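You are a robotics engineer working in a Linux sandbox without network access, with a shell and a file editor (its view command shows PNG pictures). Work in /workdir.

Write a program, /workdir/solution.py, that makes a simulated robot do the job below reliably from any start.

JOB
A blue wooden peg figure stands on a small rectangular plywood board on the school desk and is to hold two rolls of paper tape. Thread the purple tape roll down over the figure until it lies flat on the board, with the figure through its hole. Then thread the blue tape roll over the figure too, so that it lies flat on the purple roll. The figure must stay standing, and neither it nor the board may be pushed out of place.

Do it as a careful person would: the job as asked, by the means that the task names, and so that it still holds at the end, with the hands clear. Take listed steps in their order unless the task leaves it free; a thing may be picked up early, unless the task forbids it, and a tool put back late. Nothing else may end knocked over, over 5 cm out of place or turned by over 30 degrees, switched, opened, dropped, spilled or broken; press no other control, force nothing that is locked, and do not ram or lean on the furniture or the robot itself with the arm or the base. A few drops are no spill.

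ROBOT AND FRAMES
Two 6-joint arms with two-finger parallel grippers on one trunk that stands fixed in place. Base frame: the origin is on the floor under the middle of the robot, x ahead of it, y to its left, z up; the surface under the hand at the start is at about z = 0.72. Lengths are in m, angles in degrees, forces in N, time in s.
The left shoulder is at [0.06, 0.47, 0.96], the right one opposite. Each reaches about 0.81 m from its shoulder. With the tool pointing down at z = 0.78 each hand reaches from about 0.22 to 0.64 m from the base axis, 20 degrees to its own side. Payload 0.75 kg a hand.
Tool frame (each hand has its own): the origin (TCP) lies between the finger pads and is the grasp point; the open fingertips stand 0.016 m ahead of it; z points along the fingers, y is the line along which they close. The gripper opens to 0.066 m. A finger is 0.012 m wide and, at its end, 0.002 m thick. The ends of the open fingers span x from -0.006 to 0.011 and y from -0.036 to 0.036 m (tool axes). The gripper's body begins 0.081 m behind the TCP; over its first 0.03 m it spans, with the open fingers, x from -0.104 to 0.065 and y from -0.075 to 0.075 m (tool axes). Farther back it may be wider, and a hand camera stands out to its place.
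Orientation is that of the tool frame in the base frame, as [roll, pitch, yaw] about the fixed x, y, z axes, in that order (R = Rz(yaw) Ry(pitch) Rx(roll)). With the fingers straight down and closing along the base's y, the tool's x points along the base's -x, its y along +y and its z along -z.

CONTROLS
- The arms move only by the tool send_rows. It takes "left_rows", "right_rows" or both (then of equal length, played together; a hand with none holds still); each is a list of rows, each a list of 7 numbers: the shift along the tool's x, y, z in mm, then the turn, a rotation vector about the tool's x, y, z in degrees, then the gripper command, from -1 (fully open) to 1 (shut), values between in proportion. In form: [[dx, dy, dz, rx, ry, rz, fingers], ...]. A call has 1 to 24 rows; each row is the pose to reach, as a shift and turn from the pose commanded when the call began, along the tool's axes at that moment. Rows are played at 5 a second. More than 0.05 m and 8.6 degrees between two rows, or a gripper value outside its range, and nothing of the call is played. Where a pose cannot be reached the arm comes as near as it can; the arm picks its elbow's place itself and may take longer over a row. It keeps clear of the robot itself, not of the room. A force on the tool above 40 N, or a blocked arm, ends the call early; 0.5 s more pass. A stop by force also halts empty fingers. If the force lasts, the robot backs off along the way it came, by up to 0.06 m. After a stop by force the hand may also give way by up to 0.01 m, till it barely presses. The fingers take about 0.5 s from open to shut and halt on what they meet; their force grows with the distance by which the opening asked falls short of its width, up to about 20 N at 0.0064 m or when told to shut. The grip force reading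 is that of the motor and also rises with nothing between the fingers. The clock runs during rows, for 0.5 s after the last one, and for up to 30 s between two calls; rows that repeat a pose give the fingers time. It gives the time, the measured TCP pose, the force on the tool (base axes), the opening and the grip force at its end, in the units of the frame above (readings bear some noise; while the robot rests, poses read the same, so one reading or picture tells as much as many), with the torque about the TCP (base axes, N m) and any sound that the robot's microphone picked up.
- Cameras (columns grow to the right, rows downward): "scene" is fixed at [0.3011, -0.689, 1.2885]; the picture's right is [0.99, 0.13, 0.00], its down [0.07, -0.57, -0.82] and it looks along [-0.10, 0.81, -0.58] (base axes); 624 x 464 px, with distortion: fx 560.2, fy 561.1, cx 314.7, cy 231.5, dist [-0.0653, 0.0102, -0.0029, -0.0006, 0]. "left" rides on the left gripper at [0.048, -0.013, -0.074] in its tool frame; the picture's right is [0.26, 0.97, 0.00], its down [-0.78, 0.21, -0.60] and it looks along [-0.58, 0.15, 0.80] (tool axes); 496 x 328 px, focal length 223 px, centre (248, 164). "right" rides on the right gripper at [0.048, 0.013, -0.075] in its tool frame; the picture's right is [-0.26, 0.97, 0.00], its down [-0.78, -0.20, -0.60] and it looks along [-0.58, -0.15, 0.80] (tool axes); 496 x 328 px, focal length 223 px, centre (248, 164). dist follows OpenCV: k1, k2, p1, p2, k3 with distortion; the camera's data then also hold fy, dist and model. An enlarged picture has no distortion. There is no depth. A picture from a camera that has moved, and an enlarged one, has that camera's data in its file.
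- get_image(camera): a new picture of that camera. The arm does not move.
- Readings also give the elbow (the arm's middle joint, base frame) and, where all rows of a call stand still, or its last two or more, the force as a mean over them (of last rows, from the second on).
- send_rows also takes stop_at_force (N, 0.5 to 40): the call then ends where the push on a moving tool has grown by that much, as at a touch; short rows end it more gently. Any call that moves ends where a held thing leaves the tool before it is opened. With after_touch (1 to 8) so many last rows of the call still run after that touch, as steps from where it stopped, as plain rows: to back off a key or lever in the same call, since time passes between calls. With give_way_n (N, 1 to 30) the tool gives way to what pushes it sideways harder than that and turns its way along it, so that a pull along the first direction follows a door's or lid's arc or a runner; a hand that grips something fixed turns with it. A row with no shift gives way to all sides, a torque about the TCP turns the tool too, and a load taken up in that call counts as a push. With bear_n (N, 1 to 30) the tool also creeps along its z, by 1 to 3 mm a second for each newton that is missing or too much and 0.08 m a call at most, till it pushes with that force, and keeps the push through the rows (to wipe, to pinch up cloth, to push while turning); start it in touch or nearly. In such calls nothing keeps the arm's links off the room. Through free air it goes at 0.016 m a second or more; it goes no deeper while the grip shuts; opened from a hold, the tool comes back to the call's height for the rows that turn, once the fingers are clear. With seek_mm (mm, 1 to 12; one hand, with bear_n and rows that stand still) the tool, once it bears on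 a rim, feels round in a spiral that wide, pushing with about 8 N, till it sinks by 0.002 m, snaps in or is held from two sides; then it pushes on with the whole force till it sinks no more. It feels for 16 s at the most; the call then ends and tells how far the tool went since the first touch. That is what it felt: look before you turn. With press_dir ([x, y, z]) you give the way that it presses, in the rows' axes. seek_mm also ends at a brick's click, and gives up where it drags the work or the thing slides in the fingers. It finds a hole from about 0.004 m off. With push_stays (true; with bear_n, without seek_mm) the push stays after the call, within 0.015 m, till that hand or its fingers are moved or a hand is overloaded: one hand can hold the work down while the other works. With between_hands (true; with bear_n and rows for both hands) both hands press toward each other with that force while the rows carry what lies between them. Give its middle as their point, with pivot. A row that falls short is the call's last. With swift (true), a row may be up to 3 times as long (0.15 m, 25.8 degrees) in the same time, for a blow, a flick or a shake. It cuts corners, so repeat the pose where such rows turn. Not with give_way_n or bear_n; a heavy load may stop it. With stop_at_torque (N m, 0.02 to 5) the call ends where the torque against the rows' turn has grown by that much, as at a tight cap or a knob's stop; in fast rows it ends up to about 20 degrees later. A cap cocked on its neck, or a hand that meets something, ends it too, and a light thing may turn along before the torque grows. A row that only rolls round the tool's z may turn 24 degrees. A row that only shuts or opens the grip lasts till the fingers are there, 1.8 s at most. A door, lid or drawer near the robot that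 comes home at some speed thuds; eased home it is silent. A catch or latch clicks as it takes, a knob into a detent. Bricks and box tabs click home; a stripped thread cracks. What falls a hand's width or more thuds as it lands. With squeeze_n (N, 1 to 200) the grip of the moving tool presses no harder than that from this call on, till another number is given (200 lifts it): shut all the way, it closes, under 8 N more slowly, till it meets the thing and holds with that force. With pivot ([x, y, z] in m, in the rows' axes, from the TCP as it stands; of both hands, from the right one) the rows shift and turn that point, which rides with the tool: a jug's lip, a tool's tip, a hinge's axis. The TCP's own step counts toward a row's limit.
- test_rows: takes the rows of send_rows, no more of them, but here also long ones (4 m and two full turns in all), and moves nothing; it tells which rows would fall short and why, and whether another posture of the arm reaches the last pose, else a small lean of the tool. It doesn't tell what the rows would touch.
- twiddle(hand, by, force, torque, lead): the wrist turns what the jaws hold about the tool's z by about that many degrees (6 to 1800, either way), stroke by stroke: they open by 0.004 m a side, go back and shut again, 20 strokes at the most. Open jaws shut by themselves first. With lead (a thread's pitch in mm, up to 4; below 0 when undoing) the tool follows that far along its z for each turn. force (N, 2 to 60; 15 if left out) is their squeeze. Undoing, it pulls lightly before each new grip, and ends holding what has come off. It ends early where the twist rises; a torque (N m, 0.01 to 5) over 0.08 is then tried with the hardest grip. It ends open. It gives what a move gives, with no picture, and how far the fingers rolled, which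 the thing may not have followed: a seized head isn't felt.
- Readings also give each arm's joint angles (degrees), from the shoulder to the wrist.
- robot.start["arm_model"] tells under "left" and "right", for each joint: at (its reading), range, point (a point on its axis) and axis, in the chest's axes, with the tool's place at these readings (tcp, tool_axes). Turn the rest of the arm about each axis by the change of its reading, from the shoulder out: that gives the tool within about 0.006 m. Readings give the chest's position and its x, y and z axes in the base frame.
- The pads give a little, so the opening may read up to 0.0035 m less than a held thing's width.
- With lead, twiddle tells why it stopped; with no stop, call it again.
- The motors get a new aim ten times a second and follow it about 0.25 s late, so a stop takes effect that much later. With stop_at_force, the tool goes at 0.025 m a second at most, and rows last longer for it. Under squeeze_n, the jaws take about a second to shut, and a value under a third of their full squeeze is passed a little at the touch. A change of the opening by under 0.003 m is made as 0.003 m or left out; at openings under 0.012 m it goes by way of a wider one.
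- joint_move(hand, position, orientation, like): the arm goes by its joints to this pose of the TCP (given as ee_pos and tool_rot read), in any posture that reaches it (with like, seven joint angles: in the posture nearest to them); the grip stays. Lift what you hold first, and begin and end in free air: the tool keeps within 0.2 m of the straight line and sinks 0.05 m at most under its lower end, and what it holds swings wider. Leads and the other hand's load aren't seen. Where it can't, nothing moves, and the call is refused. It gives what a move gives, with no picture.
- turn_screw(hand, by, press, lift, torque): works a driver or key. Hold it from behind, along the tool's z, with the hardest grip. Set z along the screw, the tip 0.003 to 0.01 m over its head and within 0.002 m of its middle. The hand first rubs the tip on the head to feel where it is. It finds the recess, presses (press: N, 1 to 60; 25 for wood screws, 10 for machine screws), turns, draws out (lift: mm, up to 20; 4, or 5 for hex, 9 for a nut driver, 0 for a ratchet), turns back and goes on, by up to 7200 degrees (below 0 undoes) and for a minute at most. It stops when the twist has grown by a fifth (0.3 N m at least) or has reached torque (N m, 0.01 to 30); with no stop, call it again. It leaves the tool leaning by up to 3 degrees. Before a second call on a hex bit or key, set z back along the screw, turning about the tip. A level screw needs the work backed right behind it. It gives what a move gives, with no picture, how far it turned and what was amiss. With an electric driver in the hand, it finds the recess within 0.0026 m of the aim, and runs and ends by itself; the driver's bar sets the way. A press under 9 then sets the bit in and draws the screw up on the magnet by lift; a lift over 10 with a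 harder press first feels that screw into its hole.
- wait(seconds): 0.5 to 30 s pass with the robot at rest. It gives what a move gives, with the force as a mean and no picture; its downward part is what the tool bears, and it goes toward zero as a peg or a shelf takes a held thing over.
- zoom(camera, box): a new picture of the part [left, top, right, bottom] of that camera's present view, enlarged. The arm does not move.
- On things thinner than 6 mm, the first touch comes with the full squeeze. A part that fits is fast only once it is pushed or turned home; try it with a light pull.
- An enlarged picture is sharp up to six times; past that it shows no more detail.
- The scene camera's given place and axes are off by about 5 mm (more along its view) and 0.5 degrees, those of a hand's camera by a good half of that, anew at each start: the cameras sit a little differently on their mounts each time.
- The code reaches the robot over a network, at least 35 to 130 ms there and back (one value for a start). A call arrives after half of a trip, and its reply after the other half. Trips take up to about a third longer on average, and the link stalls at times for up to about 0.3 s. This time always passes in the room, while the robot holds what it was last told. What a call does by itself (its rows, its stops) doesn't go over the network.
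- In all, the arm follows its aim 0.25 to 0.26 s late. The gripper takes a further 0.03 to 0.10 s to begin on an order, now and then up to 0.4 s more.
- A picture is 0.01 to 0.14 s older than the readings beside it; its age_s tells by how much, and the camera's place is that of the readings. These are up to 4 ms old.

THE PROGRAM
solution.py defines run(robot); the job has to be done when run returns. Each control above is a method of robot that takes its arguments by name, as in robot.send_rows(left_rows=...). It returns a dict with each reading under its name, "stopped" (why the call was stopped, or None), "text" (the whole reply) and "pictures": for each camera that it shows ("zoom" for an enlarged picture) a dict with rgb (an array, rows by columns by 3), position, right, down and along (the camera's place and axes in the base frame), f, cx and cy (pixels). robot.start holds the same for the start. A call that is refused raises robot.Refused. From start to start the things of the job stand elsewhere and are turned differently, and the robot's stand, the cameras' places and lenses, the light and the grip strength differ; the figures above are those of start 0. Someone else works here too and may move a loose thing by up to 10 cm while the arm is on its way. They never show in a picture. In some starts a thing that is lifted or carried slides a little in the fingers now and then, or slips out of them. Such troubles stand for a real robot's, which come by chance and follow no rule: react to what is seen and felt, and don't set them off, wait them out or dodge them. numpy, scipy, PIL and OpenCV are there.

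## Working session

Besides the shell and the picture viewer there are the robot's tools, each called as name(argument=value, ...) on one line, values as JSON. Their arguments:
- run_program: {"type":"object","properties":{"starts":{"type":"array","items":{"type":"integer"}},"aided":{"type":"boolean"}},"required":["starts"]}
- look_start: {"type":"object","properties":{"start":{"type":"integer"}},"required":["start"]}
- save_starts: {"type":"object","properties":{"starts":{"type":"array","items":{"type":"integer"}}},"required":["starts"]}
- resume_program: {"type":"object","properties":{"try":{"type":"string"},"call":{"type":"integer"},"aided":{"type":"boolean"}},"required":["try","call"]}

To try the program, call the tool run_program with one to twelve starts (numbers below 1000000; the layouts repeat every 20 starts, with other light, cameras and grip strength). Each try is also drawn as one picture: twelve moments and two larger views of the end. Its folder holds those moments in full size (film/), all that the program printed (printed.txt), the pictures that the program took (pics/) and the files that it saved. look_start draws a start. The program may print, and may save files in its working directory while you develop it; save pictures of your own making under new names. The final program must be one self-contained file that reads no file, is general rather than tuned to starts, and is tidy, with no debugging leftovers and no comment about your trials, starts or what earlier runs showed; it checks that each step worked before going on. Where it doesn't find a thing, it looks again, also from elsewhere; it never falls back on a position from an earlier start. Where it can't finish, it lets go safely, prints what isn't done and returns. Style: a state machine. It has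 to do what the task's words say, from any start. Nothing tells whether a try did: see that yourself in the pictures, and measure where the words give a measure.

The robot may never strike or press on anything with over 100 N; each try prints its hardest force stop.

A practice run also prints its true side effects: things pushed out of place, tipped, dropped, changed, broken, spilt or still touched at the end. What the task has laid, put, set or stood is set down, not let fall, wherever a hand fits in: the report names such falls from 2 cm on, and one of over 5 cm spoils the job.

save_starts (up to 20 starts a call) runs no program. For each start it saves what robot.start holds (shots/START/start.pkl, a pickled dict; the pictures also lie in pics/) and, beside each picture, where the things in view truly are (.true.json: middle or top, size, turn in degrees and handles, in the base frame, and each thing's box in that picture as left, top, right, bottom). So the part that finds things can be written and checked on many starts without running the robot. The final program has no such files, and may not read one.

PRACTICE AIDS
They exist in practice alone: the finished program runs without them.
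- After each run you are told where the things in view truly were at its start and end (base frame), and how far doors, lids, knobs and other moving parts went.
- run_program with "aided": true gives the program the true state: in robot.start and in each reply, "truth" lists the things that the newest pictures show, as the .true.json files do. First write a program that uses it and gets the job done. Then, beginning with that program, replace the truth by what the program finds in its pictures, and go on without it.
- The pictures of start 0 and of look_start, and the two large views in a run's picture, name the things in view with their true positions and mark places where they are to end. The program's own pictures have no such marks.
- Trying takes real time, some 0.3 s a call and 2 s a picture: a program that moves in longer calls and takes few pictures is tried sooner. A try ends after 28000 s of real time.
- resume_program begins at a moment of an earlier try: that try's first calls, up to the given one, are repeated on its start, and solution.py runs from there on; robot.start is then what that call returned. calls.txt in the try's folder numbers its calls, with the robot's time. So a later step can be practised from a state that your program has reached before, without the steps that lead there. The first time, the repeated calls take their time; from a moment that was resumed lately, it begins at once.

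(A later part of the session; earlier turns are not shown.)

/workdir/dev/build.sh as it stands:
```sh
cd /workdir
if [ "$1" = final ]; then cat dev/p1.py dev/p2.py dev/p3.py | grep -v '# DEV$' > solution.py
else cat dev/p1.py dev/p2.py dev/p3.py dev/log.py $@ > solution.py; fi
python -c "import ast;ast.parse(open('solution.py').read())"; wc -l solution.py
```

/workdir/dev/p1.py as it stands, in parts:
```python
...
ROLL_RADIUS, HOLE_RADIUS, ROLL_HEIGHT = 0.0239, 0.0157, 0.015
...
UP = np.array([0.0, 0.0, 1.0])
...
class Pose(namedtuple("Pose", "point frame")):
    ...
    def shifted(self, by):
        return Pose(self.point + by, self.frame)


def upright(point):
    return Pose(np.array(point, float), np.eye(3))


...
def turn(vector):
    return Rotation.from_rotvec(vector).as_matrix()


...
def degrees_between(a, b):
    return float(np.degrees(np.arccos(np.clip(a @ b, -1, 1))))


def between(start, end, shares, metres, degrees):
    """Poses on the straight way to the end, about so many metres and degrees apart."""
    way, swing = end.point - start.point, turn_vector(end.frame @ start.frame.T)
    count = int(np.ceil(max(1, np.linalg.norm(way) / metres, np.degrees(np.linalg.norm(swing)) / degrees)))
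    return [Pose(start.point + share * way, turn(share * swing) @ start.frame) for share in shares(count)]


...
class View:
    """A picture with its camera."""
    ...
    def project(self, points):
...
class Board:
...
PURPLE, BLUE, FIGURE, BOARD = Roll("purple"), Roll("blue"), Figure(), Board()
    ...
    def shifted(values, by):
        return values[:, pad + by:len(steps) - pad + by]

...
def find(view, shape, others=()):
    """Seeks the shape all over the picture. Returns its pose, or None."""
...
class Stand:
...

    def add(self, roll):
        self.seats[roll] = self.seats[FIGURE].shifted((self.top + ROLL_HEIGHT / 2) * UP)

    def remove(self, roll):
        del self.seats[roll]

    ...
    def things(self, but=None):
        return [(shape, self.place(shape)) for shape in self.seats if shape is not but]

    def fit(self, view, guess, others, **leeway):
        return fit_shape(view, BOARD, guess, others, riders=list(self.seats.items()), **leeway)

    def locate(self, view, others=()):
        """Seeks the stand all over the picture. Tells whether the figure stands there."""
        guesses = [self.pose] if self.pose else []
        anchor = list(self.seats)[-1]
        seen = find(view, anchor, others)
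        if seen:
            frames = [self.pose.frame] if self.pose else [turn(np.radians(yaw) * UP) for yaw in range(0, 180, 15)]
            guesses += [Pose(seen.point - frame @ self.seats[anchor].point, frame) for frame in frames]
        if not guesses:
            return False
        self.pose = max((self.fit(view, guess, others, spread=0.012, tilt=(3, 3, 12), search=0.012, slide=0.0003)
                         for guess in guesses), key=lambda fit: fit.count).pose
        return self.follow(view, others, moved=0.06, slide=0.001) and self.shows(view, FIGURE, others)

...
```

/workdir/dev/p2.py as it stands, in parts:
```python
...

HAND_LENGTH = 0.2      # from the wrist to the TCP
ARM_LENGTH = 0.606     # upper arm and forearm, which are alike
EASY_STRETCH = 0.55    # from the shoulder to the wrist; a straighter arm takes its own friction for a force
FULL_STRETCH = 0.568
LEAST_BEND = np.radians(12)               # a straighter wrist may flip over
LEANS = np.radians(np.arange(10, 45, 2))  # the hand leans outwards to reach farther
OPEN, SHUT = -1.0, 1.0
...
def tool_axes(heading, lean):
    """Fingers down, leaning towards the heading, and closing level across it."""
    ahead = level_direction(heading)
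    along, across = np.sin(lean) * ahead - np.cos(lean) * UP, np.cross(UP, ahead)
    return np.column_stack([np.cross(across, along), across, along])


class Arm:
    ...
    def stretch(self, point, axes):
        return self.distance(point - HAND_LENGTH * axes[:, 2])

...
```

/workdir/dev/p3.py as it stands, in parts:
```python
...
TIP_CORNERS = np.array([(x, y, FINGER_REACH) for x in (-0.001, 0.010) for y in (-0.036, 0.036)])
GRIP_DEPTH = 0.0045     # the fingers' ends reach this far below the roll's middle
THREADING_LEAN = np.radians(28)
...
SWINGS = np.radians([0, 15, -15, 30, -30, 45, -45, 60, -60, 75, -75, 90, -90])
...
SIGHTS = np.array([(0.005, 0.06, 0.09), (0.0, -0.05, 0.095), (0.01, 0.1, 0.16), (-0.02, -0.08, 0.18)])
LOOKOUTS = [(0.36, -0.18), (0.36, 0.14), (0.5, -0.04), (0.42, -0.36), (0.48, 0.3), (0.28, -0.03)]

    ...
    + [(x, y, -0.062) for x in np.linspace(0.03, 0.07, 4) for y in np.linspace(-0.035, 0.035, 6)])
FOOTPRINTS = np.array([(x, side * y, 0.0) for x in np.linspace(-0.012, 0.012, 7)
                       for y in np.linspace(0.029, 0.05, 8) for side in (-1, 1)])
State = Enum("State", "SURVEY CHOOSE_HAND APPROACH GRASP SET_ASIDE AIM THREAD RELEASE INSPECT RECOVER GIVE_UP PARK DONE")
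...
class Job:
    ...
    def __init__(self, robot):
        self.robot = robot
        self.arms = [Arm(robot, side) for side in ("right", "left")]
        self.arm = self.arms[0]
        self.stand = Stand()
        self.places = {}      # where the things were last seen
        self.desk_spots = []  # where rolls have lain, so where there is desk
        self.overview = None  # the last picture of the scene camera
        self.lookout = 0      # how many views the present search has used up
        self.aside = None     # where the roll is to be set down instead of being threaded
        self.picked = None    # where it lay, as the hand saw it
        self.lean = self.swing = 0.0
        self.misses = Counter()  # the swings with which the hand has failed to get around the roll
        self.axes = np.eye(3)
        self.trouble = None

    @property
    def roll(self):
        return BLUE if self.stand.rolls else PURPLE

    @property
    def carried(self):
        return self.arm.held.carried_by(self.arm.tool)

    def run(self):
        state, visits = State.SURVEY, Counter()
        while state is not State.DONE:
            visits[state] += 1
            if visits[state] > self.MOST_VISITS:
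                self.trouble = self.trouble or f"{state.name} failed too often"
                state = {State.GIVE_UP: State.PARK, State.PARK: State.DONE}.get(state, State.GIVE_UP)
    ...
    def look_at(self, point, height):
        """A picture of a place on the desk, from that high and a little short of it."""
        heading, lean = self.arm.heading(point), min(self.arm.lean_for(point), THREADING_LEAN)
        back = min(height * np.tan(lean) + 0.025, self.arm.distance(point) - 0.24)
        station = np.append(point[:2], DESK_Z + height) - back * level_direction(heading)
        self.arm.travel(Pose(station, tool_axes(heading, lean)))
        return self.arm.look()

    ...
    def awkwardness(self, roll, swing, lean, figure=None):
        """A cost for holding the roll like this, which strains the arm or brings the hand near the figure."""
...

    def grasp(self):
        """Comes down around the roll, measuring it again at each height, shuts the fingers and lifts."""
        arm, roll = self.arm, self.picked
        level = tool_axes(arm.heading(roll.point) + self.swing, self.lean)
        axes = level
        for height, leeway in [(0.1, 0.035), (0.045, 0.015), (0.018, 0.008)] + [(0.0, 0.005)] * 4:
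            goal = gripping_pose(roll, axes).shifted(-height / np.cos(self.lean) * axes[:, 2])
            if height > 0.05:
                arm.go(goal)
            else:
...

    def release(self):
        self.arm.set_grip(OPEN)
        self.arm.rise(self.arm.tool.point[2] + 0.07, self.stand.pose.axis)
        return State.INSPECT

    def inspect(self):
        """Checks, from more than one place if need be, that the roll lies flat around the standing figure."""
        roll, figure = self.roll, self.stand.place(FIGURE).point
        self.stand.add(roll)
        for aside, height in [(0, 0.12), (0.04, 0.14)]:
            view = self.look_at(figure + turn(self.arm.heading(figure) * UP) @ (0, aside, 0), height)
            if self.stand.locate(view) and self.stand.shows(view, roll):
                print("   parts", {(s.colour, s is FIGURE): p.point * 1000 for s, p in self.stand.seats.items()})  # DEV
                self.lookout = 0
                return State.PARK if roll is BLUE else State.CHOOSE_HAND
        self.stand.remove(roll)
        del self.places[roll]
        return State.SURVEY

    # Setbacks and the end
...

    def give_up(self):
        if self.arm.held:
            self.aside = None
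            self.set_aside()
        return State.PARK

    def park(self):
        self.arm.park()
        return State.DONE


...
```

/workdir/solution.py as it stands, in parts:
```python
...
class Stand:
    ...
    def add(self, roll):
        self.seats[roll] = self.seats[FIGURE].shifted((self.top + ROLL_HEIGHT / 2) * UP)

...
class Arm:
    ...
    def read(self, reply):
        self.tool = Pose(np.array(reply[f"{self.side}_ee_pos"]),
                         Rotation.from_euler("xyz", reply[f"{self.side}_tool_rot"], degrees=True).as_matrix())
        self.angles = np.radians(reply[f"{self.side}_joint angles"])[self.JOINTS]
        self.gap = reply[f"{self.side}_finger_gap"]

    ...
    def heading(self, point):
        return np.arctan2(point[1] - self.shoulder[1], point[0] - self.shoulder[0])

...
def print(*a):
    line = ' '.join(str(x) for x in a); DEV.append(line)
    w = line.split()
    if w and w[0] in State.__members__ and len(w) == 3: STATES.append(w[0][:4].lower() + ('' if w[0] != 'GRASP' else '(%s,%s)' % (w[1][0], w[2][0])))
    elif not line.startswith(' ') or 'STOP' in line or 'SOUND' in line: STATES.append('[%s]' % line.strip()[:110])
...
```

```bash
cd /workdir && python dev/sum.py runs/018_*; grep -n -B14 -A75 "STOP" runs/018_start44/dev.txt | cut -c1-230; sed -n 55,62p runs/018_start44/calls.txt | cut -c1-300
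```

```text
018_start37    pr n9 first err  1.0 | true miss max 2.2 | err max 0.8 z  0.7 | hold  4.4.. 4.8 tilt 2 end h 1.5 tilt 1 | fig moved 0.0
018_start37    br n8 first err  1.7 | true miss max 2.8 | err max 1.7 z  1.1 | hold  4.2.. 4.8 tilt 2 end h 1.5 tilt 1 | fig moved 1.0
018_start38    pr n9 first err  3.7 | true miss max 2.2 | err max 0.8 z  0.1 | hold  3.7.. 4.2 tilt 2 end h 0.5 tilt 1 | fig moved 0.0
018_start38    br n7 first err  3.7 | true miss max 2.0 | err max 1.6 z  0.5 | hold  5.1.. 5.5 tilt 1 end h 3.5 tilt 1 | fig moved 0.0
018_start39    pr n9 first err  3.1 | true miss max 1.4 | err max 1.3 z -0.5 | hold -1.7..-1.4 tilt 2 end h 3.5 tilt 2 | fig moved 0.0
018_start39    br n7 first err  3.0 | true miss max 2.2 | err max 0.9 z  0.1 | hold  5.3.. 6.4 tilt 3 end h 2.5 tilt 3 | fig moved 0.0
018_start40    pr n9 first err  5.6 | true miss max 2.1 | err max 1.0 z  0.4 | hold  3.8.. 4.1 tilt 1 end h 2.5 tilt 1 | fig moved 0.0
018_start40    br n7 first err  1.2 | true miss max 2.0 | err max 1.6 z  0.7 | hold  4.8.. 5.4 tilt 1 end h 2.5 tilt 0 | fig moved 0.0
018_start41    pr n9 first err  3.6 | true miss max 2.3 | err max 1.6 z  1.1 | hold  4.0.. 4.4 tilt 1 end h 3.5 tilt 1 | fig moved 0.0
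018_start41    br n8 first err  3.4 | true miss max 2.8 | err max 1.7 z  0.2 | hold  4.3.. 5.2 tilt 3 end h 2.5 tilt 3 | fig moved 0.0
018_start42    pr n9 first err  2.1 | true miss max 3.6 | err max 1.2 z -0.5 | hold -2.9..-0.7 tilt 4 end h 1.5 tilt 0 | fig moved 2.0
018_start42    br n8 first err  5.4 | true miss max 2.3 | err max 0.8 z  0.2 | hold -0.6.. 5.8 tilt 5 end h 2.5 tilt 1 | fig moved 0.0
018_start43    pr n9 first err  5.3 | true miss max 1.1 | err max 0.8 z  0.6 | hold  4.5.. 5.0 tilt 1 end h 1.5 tilt 0 | fig moved 0.0
018_start43    br n7 first err  4.5 | true miss max 2.3 | err max 1.3 z  0.4 | hold  5.2.. 5.8 tilt 1 end h 2.5 tilt 0 | fig moved 1.0
018_start44    pr n9 first err  4.5 | true miss max 1.1 | err max 1.0 z  0.2 | hold -1.7..-1.3 tilt 3 end h 2.5 tilt 2 | fig moved 0.0
018_start44    br n1 first err  4.5 | true miss max 0.0 | err max 0.0 z -1.2 | hold -8.4..-8.4 tilt 1 end h 77.5 tilt 1 | fig moved 0.0
018_start44    br n8 first err  4.3 | true miss max 2.0 | err max 1.4 z  0.5 | hold  5.1.. 5.8 tilt 4 end h 1.5 tilt 2 | fig moved 0.0
err mean [-0.29  0.12  0.52] rms [0.69 0.41 0.68] true miss rms 1.52 max 3.6
66-   parts {('glossy blue', True): array([ 0.7,  2.3,  0.0]), ('purple', False): array([ 0.0,  2.6,  7.5])}
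67-CHOOSE_HAND blue right
68-APPROACH blue right
69-      move 47 r [  79.6  148.3   13.0] err [-1.7 -1.9 -1.8] [-0.5  0.4 -0.1] str 0.455 F 17 gap 66.0
70-   costs 0/22:0.20 15/22:0.29 -15/22:0.24 30/26:0.46 -30/26:0.34 45/34:0.64 -45/34:0.48 60/44:0.81 -60/44:0.62 75/44:4.17 -75/44:4.00 90/44:7.97 -90/44:7.97
71-GRASP blue right
72-      move 49 r [ 39.2 -17.6 -26.3] err [-0.3  0.9 -0.7] [ 0.3 -0.2 -0.0] str 0.505 F 22 gap 66.0
73-   grasp 0.1 miss [-21.9 -35.7  95.3] axis [ 3.1  1.5] z -8.8 shift [ 2.3 -1.5  2.5]
74-      move 51 r [ 27.0  -0.8 -49.3] err [ 0.3 -0.9 -0.5] [ 0.2 -0.0 -0.1] str 0.541 F 26 gap 66.0
75-   grasp 0.045 miss [ -7.7 -16.6  42.6] axis [ 3.0  1.6] z -6.0 shift [ 2.3 -1.5  2.5]
76-      move 53 r [ 11.8   2.1 -24.3] err [-0.3 -0.5 -0.4] [ 0.2  0.1 -0.5] str 0.553 F 28 gap 66.0
77-   grasp 0.018 miss [-3.5 -6.8 17.0] axis [ 3.1  1.7] z -5.1 shift [ 2.3 -1.5  2.5]
78-      move 55 r [  7.6   0.8 -17.0] err [ 0.7  0.6  0.1] [ 0.2  0.1 -0.2] str 0.561 F 29 gap 66.0
79-   grasp 0.0 miss [-0.8  0.3 -0.3] axis [ 3.1  1.8] z -4.7 shift [ 2.3 -1.5  2.5]
80:   STOP call 58 stopped in row 9 (right hand): the held thing left the tool; the commanded pose is now the measured one
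81-GRASP: Dropped 
82-RECOVER blue right
83-      move 60 r [  0.0   0.0  14.3] err [ 1.4  2.4  1.9] [ 0.6 -0.4 -0.0] str 0.563 F 10 gap 65.7
84-SURVEY blue right
85-CHOOSE_HAND blue right
86-APPROACH blue right
87-      move 62 r [-83.6  21.1   8.1] err [ 1.1  2.7  4.9] [ 0.5 -0.9  0.1] str 0.463 F 21 gap 65.7
88-   costs 0/20:0.18 15/22:0.26 -15/22:0.22 30/24:0.37 -30/24:0.35 45/32:0.53 -45/32:0.48 60/44:0.73 -60/44:0.62 75/44:3.57 -75/44:3.46 90/44:7.39 -90/44:7.39
89-GRASP blue right
90-      move 64 r [ 34.5 -21.8 -32.8] err [ 0.4  1.0  3.2] [ 0.3 -0.5 -0.2] str 0.511 F 22 gap 65.7
91-   grasp 0.1 miss [-20.1 -32.2  98.5] axis [ 2.9  1.5] z -7.9 shift [ 2.3 -1.3  2.4]
92-      move 66 r [ 24.8  -1.2 -52.7] err [ 0.2  1.7  0.3] [ 0.1  0.1 -0.2] str 0.545 F 26 gap 65.7
93-   grasp 0.045 miss [ -8.9 -13.7  43.6] axis [ 2.9  1.6] z -5.5 shift [ 2.3 -1.3  2.4]
94-      move 68 r [ 10.7  -0.6 -25.3] err [-0.1  0.4  0.2] [ 0.0  0.2  0.3] str 0.556 F 28 gap 65.7
95-   grasp 0.018 miss [-4.1 -5.8 17.9] axis [ 3.0  1.7] z -4.9 shift [ 2.3 -1.3  2.4]
96-      move 70 r [  7.0  -0.4 -17.9] err [ 0.5  0.7 -0.1] [ 0.2  0.0 -0.1] str 0.563 F 27 gap 65.7
97-   grasp 0.0 miss [-0.9 -0.1 -0.9] axis [ 3.1  1.8] z -4.1 shift [ 2.3 -1.3  2.4]
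98-      move 73 r [   0.0    0.0  110.2] err [-1.3  0.1 -5.6] [ 0.2  0.4 -0.1] str 0.564 F 11 gap 43.1
99-AIM blue right
100-      move 74 r [-102.9  -85.1    5.1] err [ 2.1 -0.7  3.6] [ 0.0 -0.5 -0.0] str 0.445 F 21 gap 43.1
101-   partsup [1.0, 0.89, 0.97] [111, 117, 150]
102-   shows glossy blue True 0.89 103 0.87 [-0.2  1.2  1.0] 0.3
103-THREAD blue right
104-   thread 75 [-20.6  80.2  98.8] room 73.6 tilt [-0.2  1.5] hold -8.4 up [ 4.1  1.3] figoff [-0.1  1.6] ERR [ 4.1  1.8 -1.2] true tilt 1 fig [0.46, -0.11, 0.758] 0
105-SET_ASIDE blue right
106-      move 76 r [112.9  71.2  -3.1] err [-1.0 -0.1  0.2] [ 0.3 -0.0 -0.3] str 0.555 F 28 gap 43.1
107-      move 78 r [  2.0  -0.5 -74.1] err [ 1.3 -0.2 -0.3] [-0.4  0.1  0.5] str 0.556 F 27 gap 43.1
108-      move 80 r [ -1.3   0.5 -22.3] err [ 0.4  0.5  0.1] [-0.1  0.1 -0.1] str 0.556 F 7 gap 43.1
109-      move 81 r [-0.5  0.2 -9.0] err [ 1.9  0.1  7.7] [ 0.1 -0.2 -0.2] str 0.555 F 14 gap 43.1
110-      move 82 r [ 0.2 -0.0  1.5] err [-0.2  0.3 -1.5] [ 0.2 -0.1 -0.3] str 0.558 F 14 gap 43.1
111-      move 84 r [  0.0   0.0  95.1] err [-1.6 -0.2 -3.0] [ 0.0  0.5 -0.1] str 0.558 F 9 gap 66.0
112-CHOOSE_HAND blue right
113-APPROACH blue right
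114-      move 85 r [-80.3  19.9  13.0] err [ 1.4  0.3  3.2] [ 0.0 -0.2  0.3] str 0.463 F 22 gap 66.0
115-   costs 0/22:0.18 15/22:0.26 -15/22:0.22 30/26:0.37 -30/26:0.34 45/34:0.53 -45/34:0.48 60/44:0.72 -60/44:0.63 75/44:3.93 -75/44:3.80 90/44:7.74 -90/44:7.75
116-GRASP blue right
117-      move 87 r [ 32.9 -18.1 -30.5] err [-0.8  0.1  0.8] [-0.0 -0.1 -0.3] str 0.503 F 22 gap 66.0
118-   grasp 0.1 miss [-22.6 -36.9  97.6] axis [ 2.8  1.6] z -8.8 shift [ 2.3 -1.4  2.5]
119-      move 89 r [ 28.2  -0.8 -51.7] err [-0.2  0.9 -0.6] [ 0.2  0.0 -0.3] str 0.540 F 26 gap 66.0
120-   grasp 0.045 miss [ -9.1 -16.1  42.4] axis [ 3.0  1.7] z -6.0 shift [ 2.3 -1.4  2.5]
121-      move 91 r [ 12.1   0.5 -24.1] err [ 0.4  1.2 -0.5] [ 0.2  0.0 -0.0] str 0.552 F 27 gap 66.0
122-   grasp 0.018 miss [-4.8 -5.4 17.1] axis [ 3.0  1.8] z -5.3 shift [ 2.3 -1.4  2.5]
123-      move 93 r [  7.1  -1.2 -17.1] err [ 1.2 -1.1  0.0] [ 0.3  0.1  0.2] str 0.559 F 30 gap 66.0
124-   grasp 0.0 miss [ 0.9 -0.4 -0.8] axis [ 3.1  1.7] z -4.5 shift [ 2.3 -1.4  2.5]
125-      move 96 r [   0.0    0.0  110.2] err [-0.6  0.4 -2.6] [ 0.3  0.2 -0.1] str 0.561 F 10 gap 43.4
126-AIM blue right
127-      move 97 r [-110.6  -84.6    1.1] err [ 1.7 -0.2  3.5] [ 0.0 -0.5  0.2] str 0.436 F 19 gap 43.4
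128-   partsup [0.96, 0.84, 0.97] [129, 119, 150]
129-   shows glossy blue True 0.88 104 0.87 [-0.1  1.9  1.4] 0.3
130-THREAD blue right
131-   thread 98 [-25.6  81.7 113.2] room 85.9 tilt [-4.7  1.2] hold 5.8 up [ 3.8  1.4] figoff [-0.1  1.1] ERR [ 3.6  2.3 -0.8] true tilt 4 fig [0.46, -0.11, 0.758] 0
132-      move 99 r [ 24.9 -81.1 -30.9] err [-0.5  0.7 -1.0] [ 0.5  0.0 -0.2] str 0.469 F 19 gap 43.4
133-   partsup [1.0, 0.82, 0.94] [94, 51, 132]
134-   thread 100 [-5.4 -4.2 81.1] room 55.0 tilt [ 0.2  0.1] hold 5.8 up [ 3.9  0.9] figoff [-0.3  1.0] ERR [-0.1  0.4  1.1] true tilt 1 fig [0.46, -0.11, 0.758] 0
135-      move 101 r [ 5.4  4.3 -0.2] err [-0.4  1.1 -0.5] [ 0.0 -0.0  0.4] str 0.474 F 19 gap 43.4
136-   partsup [1.0, 0.7, 0.94] [90, 70, 127]
137-   thread 102 [-0.2  1.1 80.3] room 54.2 tilt [ 0.1  0.5] hold 5.4 up [ 4.0  1.0] figoff [-0.3  1.0] ERR [-0.1 -0.3  0.3] true tilt 1 fig [0.46, -0.11, 0.758] 0
138-      move 103 r [ -0.7  -0.6 -14.4] err [-0.3  0.6 -0.2] [-0.0 -0.0 -0.1] str 0.473 F 8 gap 43.4
139-   partsup [0.93, 0.76, 0.94] [96, 46, 136]
140-   thread 104 [-1.8  1.1 65.5] room 39.8 tilt [ 0.3  0.5] hold 5.1 up [ 4.1  1.1] figoff [-0.2  1.0] ERR [-0.3 -0.2  0.5] true tilt 1 fig [0.46, -0.11, 0.758] 0
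141-      move 105 r [  1.0  -0.8 -12.1] err [-0.4  0.4 -0.2] [-0.1  0.1 -0.2] str 0.474 F 16 gap 43.4
142-   partsup [0.89, 0.79, 0.93] [100, 53, 121]
143-   thread 106 [-2.2  0.9 53.6] room 27.2 tilt [ 0.4  0.8] hold 5.6 up [ 4.3  1.2] figoff [ 0.5  0.7] ERR [-1.4  0.2  0.6] true tilt 1 fig [0.46, -0.11, 0.758] 0
144-      move 107 r [  1.3  -0.5 -12.1] err [ 0.2  0.9  0.3] [ 0.2 -0.0 -0.2] str 0.475 F 17 gap 43.4
145-   partsup [0.83, 0.53, 0.94] [86, 68, 102]
146-   thread 108 [  0.1   1.1  41.9] room 15.5 tilt [ 0.6  0.5] hold 5.8 up [ 4.1  0.9] figoff [ 0.5  1.1] ERR [-0.6  0.3  0.9] true tilt 1 fig [0.46, -0.11, 0.758] 0
147-      move 109 r [ -0.7  -0.7 -10.5] err [-0.2  0.5 -0.7] [ 0.1  0.1  0.1] str 0.474 F 4 gap 43.4
148-   partsup [0.67, 0.73, 0.99] [92, 91, 68]
149-   thread 110 [-0.7  0.8 30.4] room 4.1 tilt [ 0.8  0.8] hold 5.6 up [ 4.2  0.9] figoff [ 0.8  1.6] ERR [-0.6 -0.6  0.4] true tilt 1 fig [0.46, -0.11, 0.758] 0
150-      move 111 r [ 0.4 -0.6 -4.1] err [-1.6  0.7 -1.6] [ 0.0  0.5  0.5] str 0.474 F 13 gap 43.4
151-   partsup [0.67, 0.76, 1.0] [107, 82, 41]
152-   thread 112 [-1.8  0.6 24.5] room -2.1 tilt [ 1.4  1.4] hold 5.6 up [ 4.3  0.4] figoff [ 0.9  2.1] ERR [-0.3 -0.7  0.5] true tilt 2 fig [0.46, -0.11, 0.758] 0
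153-RELEASE blue right
154-      move 114 r [ 4.3 -3.1 69.8] err [ 0.0 -1.6 -0.2] [-0.0  0.1  0.1] str 0.478 F 10 gap 66.0
155-INSPECT blue right
55 69.0 s send_rows
56 69.0 s get_image
57 70.5 s send_rows
58 73.2 s send_rows
59 74.8 s send_rows
60 76.2 s send_rows
61 76.2 s get_image
62 78.4 s send_rows
```

View /workdir/runs/018_start44/film.png

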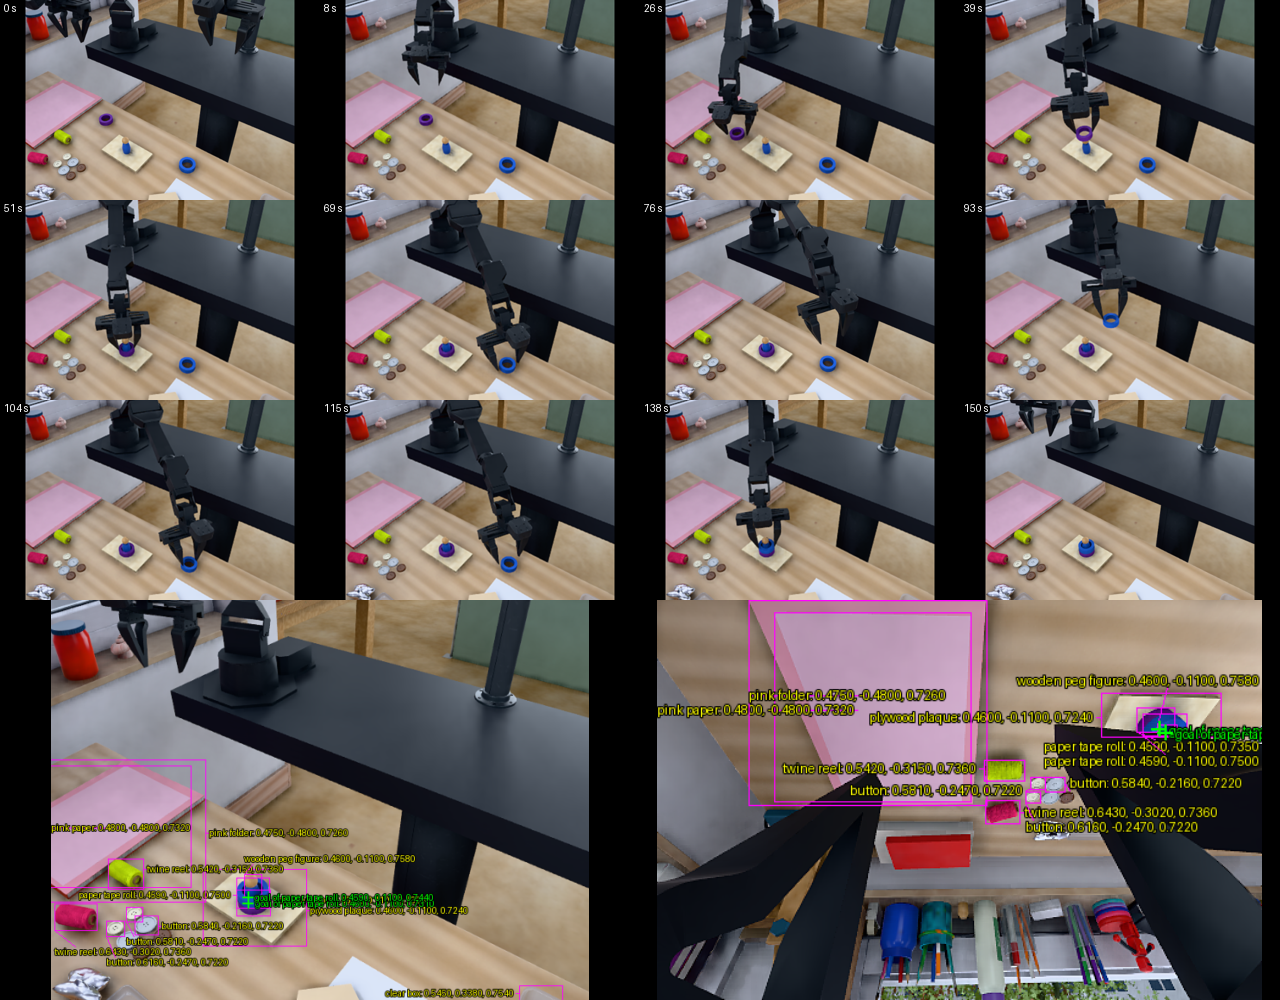

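```bash
cd /workdir && sh dev/build.sh final && awk 'length>116 {print FILENAME": "FNR": "length": "$0}' solution.py; python -m pyflakes solution.py 2>&1 | head; python -m pycodestyle --max-line-length=120 solution.py 2>&1 | head; python - <<'E'
import ast,re
src=open('solution.py').read()
t=ast.parse(src)
names=set()
for n in ast.walk(t):
    if isinstance(n,(ast.FunctionDef,ast.ClassDef)): names.add(n.name)
    if isinstance(n,ast.Name) and isinstance(n.ctx,ast.Store): names.add(n.id)
    if isinstance(n,ast.Attribute) and isinstance(n.ctx,ast.Store): names.add(n.attr)
print([n for n in names if len(re.findall(r'\b'+n+r'\b',src))<2])
E
ls runs/013_start33; cat runs/013_start33/printed.txt | cut -c1-900
```

```text
1146 solution.py
solution.py: 335: 117:         peak &= (shifted(change[..., 1], 0) < 0) & (shifted(profile[..., 0], 4) > 0.3 * shifted(profile[..., 0], -4))
solution.py: 352: 117:             gains = [np.sum((view.project(points + step) - pixels) * normals, 1) / 1e-5 for step in np.eye(3) * 1e-5]
solution.py: 377: 118:     for reach, coarse in [(reach, True) for reach in (wide, wide, wide // 2) if reach > 3] + [(4, False), (3, False)]:
solution.py: 556: 121:         return plain and fit.support > 0.45 and np.linalg.norm(pose.point) < 0.005 and degrees_between(pose.axis, UP) < 6
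solution.py: 642: 121:         return next((lean for lean in LEANS if self.stretch(point, tool_axes(heading, lean)) <= EASY_STRETCH), LEANS[-1])
solution.py: 780: 121: State = Enum("State", "SURVEY CHOOSE_HAND APPROACH GRASP SET_ASIDE AIM THREAD RELEASE INSPECT RECOVER GIVE_UP PARK DONE")
solution.py: 847: 120:                 seen = find(view, FIGURE, [(roll, self.places[roll]) for roll in (PURPLE, BLUE) if roll in self.places])
solution.py: 1028: 124:             self.swing = min(SWINGS, key=lambda swing: self.awkwardness(place, swing, self.lean, self.places[FIGURE].point))
solution.py: 1050: 117:         swing = min(SWINGS, key=lambda swing: self.awkwardness(upright(figure + ROLL_HEIGHT * UP), swing, self.lean))
python3.13: No module named pyflakes
python3.13: No module named pycodestyle
['thread', 'give_up', 'release', 'grasp', 'choose_hand', 'recover', 'approach', 'survey', 'inspect']
calls.txt
dev.txt
film
film.png
log.pkl
pics
printed.txt
solution.py
surv choo appr gras(p,r) aim thre [STAGED ('thread', 'purple', 0.055) [457.0 -58.0 781.0]] [THREAD: Dropped] reco insp choo appr gras(b,r) appr choo appr gras(b,r) aim [STAGED ('carry', 'blue', 0.07) [387.0 -72.0 832.0]] [AIM: Dropped] reco surv choo appr gras(b,r) aim thre rele insp park [Done: both rolls lie flat around the standing figure.] [calls 85 time 119.0 cpu 7 Fmax 33]
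```

```bash
cd /workdir && cp dev/p1.py dev/p1_v3.py && cp dev/p2.py dev/p2_v3.py && cp dev/p3.py dev/p3_v3.py && python - <<'E'
def sub(path, *pairs):
    s = open(path).read()
    for a, b in pairs:
        assert s.count(a) == 1, (path, a, s.count(a))
        s = s.replace(a, b)
    open(path, 'w').write(s)

sub('dev/p1.py',
("""        return plain and fit.support > 0.45 and np.linalg.norm(pose.point) < 0.005 and degrees_between(pose.axis, UP) < 6
""",
"""        in_place = np.linalg.norm(pose.point) < 0.005 and degrees_between(pose.axis, UP) < 6
        return plain and in_place and fit.support > 0.45
"""),
("""        peak &= (shifted(change[..., 1], 0) < 0) & (shifted(profile[..., 0], 4) > 0.3 * shifted(profile[..., 0], -4))
""",
"""        red = profile[..., 0]
        peak &= (shifted(change[..., 1], 0) < 0) & (shifted(red, 4) > 0.3 * shifted(red, -4))
"""),
("""            gains = [np.sum((view.project(points + step) - pixels) * normals, 1) / 1e-5 for step in np.eye(3) * 1e-5]
""",
"""            gains = [np.sum((view.project(points + step) - pixels) * normals, 1) / 1e-5
                     for step in np.eye(3) * 1e-5]
"""),
("""    for reach, coarse in [(reach, True) for reach in (wide, wide, wide // 2) if reach > 3] + [(4, False), (3, False)]:
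""",
"""    passes = [(reach, True) for reach in (wide, wide, wide // 2) if reach > 3] + [(4, False), (3, False)]
    for reach, coarse in passes:
"""),
('''    """Poses on the straight way to the end, about so many metres and degrees apart."""
''',
'''    """Poses on the straight way to the end, about so many metres and degrees apart; shares spaces them."""
'''),
)

sub('dev/p2.py',
("""HAND_LENGTH = 0.2      # from the wrist to the TCP
ARM_LENGTH = 0.606     # upper arm and forearm, which are alike
EASY_STRETCH = 0.55    # from the shoulder to the wrist; a straighter arm takes its own friction for a force
FULL_STRETCH = 0.568
LEAST_BEND = np.radians(12)               # a straighter wrist may flip over
""",
"""HAND_LENGTH = 0.2  # from the wrist to the TCP
ARM_LENGTH = 0.606  # upper arm and forearm, which are alike
EASY_STRETCH = 0.55  # the level distance from the shoulder to the wrist
FULL_STRETCH = 0.568  # a straighter arm takes its own friction for a force
LEAST_BEND = np.radians(12)  # a straighter wrist may flip over
"""),
("""        return next((lean for lean in LEANS if self.stretch(point, tool_axes(heading, lean)) <= EASY_STRETCH), LEANS[-1])
""",
"""        easy = (lean for lean in LEANS if self.stretch(point, tool_axes(heading, lean)) <= EASY_STRETCH)
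        return next(easy, LEANS[-1])
"""),
)

sub('dev/p3.py',
("GRIP_DEPTH = 0.0045     # the", "GRIP_DEPTH = 0.0045  # the"),
("""LOOKOUTS = [(0.36""", """# Places that the hands look at, to cover the work area when the scene camera misses a thing.
LOOKOUTS = [(0.36"""),
("""FOOTPRINTS = np.array(""", """# The desk that the open fingers need on both sides of a roll.
FOOTPRINTS = np.array("""),
("""State = Enum("State", "SURVEY CHOOSE_HAND APPROACH GRASP SET_ASIDE AIM THREAD RELEASE INSPECT RECOVER GIVE_UP PARK DONE")
""",
"""State = Enum("State", ["SURVEY", "CHOOSE_HAND", "APPROACH", "GRASP", "SET_ASIDE", "AIM", "THREAD", "RELEASE",
                       "INSPECT", "RECOVER", "GIVE_UP", "PARK", "DONE"])
"""),
("""                seen = find(view, FIGURE, [(roll, self.places[roll]) for roll in (PURPLE, BLUE) if roll in self.places])
""",
"""                seen = find(view, FIGURE, list(self.places.items()))
"""),
("""            self.swing = min(SWINGS, key=lambda swing: self.awkwardness(place, swing, self.lean, self.places[FIGURE].point))
""",
"""            self.swing = self.easiest_swing(place, self.places[FIGURE].point)
"""),
("""        swing = min(SWINGS, key=lambda swing: self.awkwardness(upright(figure + ROLL_HEIGHT * UP), swing, self.lean))
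""",
"""        swing = self.easiest_swing(upright(figure + ROLL_HEIGHT * UP))
"""),
("""    def grasp(self):
""",
"""    def easiest_swing(self, roll, figure=None):
        return min(SWINGS, key=lambda swing: self.awkwardness(roll, swing, self.lean, figure))

    def grasp(self):
"""),
("""        self.axes = np.eye(3)
        self.trouble = None
""",
"""        self.axes = np.eye(3)    # the tool's, while it carries the roll
        self.trouble = None      # why the job can't be finished
"""),
("""    def release(self):
""", '''    def release(self):
        """Opens the fingers and draws them up along the figure."""
'''),
("""    def give_up(self):
""", '''    def give_up(self):
        """Sets a held roll down where it was picked up."""
'''),
("""    def park(self):
        self.arm.park()
""", '''    def park(self):
        """Takes the hand away from the things."""
        self.arm.park()
'''),
)
E
sh dev/build.sh final; awk 'length>116 {print FNR": "length": "$0}' solution.py; grep -n "DEV\|print(\|open(\|import " solution.py; grep -n -i "start [0-9]\|trial\|tried\|earlier run" solution.py
```

```text
1160 solution.py
7:from collections import Counter, namedtuple
8:from enum import Enum
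10:import cv2
11:import numpy as np
12:from scipy.spatial.transform import Rotation
835:                print(f"{state.name}: {type(error).__name__} {error}")
839:                print(f"Not done: the {roll.colour} roll isn't on the figure ({self.trouble}).")
841:            print("Done: both rolls lie flat around the standing figure.")
```

```bash
cd /workdir && python - <<'E'
def sub(path, *pairs):
    s = open(path).read()
    for a, b in pairs:
        assert s.count(a) == 1, (path, a, s.count(a))
        s = s.replace(a, b)
    open(path, 'w').write(s)
sub('dev/p1.py',
("""    def add(self, roll):
""", '''    @property
    def landmark(self):
        """The part that shows best from afar: the top roll, or the bare figure."""
        return list(self.seats)[-1]

    def add(self, roll):
'''),
("""        anchor = list(self.seats)[-1]
        seen = find(view, anchor, others)
""", """        seen = find(view, self.landmark, others)
"""),
("frame @ self.seats[anchor].point, frame)", "frame @ self.seats[self.landmark].point, frame)"),
)
sub('dev/p3.py',
("""                seen = find(view, FIGURE, list(self.places.items()))
                if seen:
                    self.places[FIGURE] = seen
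""", """                seen = find(view, self.stand.landmark, list(self.places.items()))
                if seen:
                    self.places[FIGURE] = seen.shifted(-self.stand.seats[self.stand.landmark].point[2] * UP)
"""),
("""        self.stand.add(roll)
        for aside, height in [(0, 0.12), (0.04, 0.14)]:
            view = self.look_at(figure + turn(self.arm.heading(figure) * UP) @ (0, aside, 0), height)
""", """        self.places.pop(roll, None)
        for aside, height in [(0, 0.12), (0.04, 0.14)]:
            view = self.look_at(figure + turn(self.arm.heading(figure) * UP) @ (0, aside, 0), height)
            self.stand.add(roll)
"""),
("""        self.stand.remove(roll)
        del self.places[roll]
        return State.SURVEY
""", """            self.stand.remove(roll)
        return State.SURVEY
"""),
)
E
sh dev/build.sh final && python - <<'E'
import pickle,glob,numpy as np,sys
sys.path.insert(0,'/workdir')
import solution as S
for r in sorted(glob.glob('runs/01[0-8]_*')):
    try: L=pickle.load(open(r+'/log.pkl','rb'))
    except Exception: continue
    for l in L:
        if l['tag'].endswith('scene') and l['truth']:
            rolls=[t for t in l['truth'] if t['name']=='paper tape roll' and abs(t['centre'][2]-0.735)<0.002]
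            if rolls:
                v=S.View(l['pic']); b=S.find(v,S.BLUE); o=[(S.BLUE,b)] if b else []
                p=S.find(v,S.PURPLE,o); f=S.find(v,S.FIGURE,o)
                print(r,l['tag'],'true',rolls[0]['centre'],'purple',p and p.point.round(3),'figure',f and f.point.round(3),'blue',b and b.point.round(3))
E
```

```text
1164 solution.py
runs/011_start24 49 scene true [0.46, -0.111, 0.735] purple None figure [ 0.468 -0.108  0.725] blue [0.395 0.063 0.727]
runs/011_start24 59 scene true [0.46, -0.111, 0.735] purple [ 0.462 -0.113  0.73 ] figure [ 0.462 -0.112  0.725] blue [0.395 0.063 0.727]
runs/011_start27 73 scene true [0.511, -0.11, 0.735] purple [ 0.519 -0.107  0.729] figure [ 0.52  -0.107  0.727] blue [ 0.551 -0.002  0.723]
runs/011_start29 43 scene true [0.46, -0.061, 0.735] purple [ 0.454 -0.068  0.732] figure [ 0.449 -0.072  0.727] blue [0.355 0.095 0.727]
runs/011_start29 51 scene true [0.46, -0.061, 0.735] purple [ 0.454 -0.068  0.732] figure [ 0.449 -0.072  0.727] blue [0.355 0.095 0.728]
runs/013_start27 92 scene true [0.51, -0.11, 0.735] purple [ 0.518 -0.108  0.729] figure [ 0.518 -0.107  0.727] blue [ 0.556 -0.016  0.723]
runs/013_start27 135 scene true [0.51, -0.11, 0.735] purple [ 0.518 -0.108  0.729] figure [ 0.518 -0.107  0.727] blue [ 0.556 -0.016  0.723]
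runs/013_start33 55 scene true [0.459, -0.059, 0.735] purple [ 0.455 -0.059  0.728] figure [ 0.456 -0.058  0.727] blue [ 0.384 -0.073  0.722]
runs/013_start36 18 scene true [0.375, -0.151, 0.735] purple [ 0.359 -0.152  0.733] figure [ 0.396 -0.112  0.728] blue [0.296 0.    0.728]
runs/013_start36 66 scene true [0.409, -0.11, 0.735] purple [ 0.394 -0.112  0.733] figure [ 0.394 -0.111  0.73 ] blue [ 0.348 -0.079  0.729]
runs/018_start44 61 scene true [0.459, -0.11, 0.735] purple [ 0.448 -0.108  0.729] figure [ 0.447 -0.111  0.728] blue [0.38  0.071 0.725]
```

```bash
cd /workdir && python - <<'E'
def sub(path, *pairs):
    s = open(path).read()
    for a, b in pairs:
        assert s.count(a) == 1, (path, a, s.count(a))
        s = s.replace(a, b)
    open(path, 'w').write(s)
sub('dev/p1.py',
('''    @property
    def landmark(self):
        """The part that shows best from afar: the top roll, or the bare figure."""
        return list(self.seats)[-1]

''', ''),
("""        seen = find(view, self.landmark, others)
""", """        anchor = list(self.seats)[-1]  # the top roll, or the bare figure
        seen = find(view, anchor, others)
"""),
("frame @ self.seats[self.landmark].point, frame)", "frame @ self.seats[anchor].point, frame)"),
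)
sub('dev/p3.py',
("""                seen = find(view, self.stand.landmark, list(self.places.items()))
                if seen:
                    self.places[FIGURE] = seen.shifted(-self.stand.seats[self.stand.landmark].point[2] * UP)
""", """                seen = find(view, FIGURE, list(self.places.items()))
                if seen:
                    self.places[FIGURE] = seen
"""))
E
sh dev/build.sh final && md5sum solution.py && diff <(cat dev/p1_v3.py dev/p2_v3.py dev/p3_v3.py | grep -v '# DEV$') solution.py | grep -c '^[<>]' && sed -n '/def inspect/,/def recover/p' solution.py
```

```text
1160 solution.py
2aef6ff7c8a6bcc7365e4855807aadfd  solution.py
58
    def inspect(self):
        """Checks, from more than one place if need be, that the roll lies flat around the standing figure."""
        roll, figure = self.roll, self.stand.place(FIGURE).point
        self.places.pop(roll, None)
        for aside, height in [(0, 0.12), (0.04, 0.14)]:
            view = self.look_at(figure + turn(self.arm.heading(figure) * UP) @ (0, aside, 0), height)
            self.stand.add(roll)
            if self.stand.locate(view) and self.stand.shows(view, roll):
                self.lookout = 0
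                return State.PARK if roll is BLUE else State.CHOOSE_HAND
            self.stand.remove(roll)
        return State.SURVEY

    # Setbacks and the end

    def recover(self):
```

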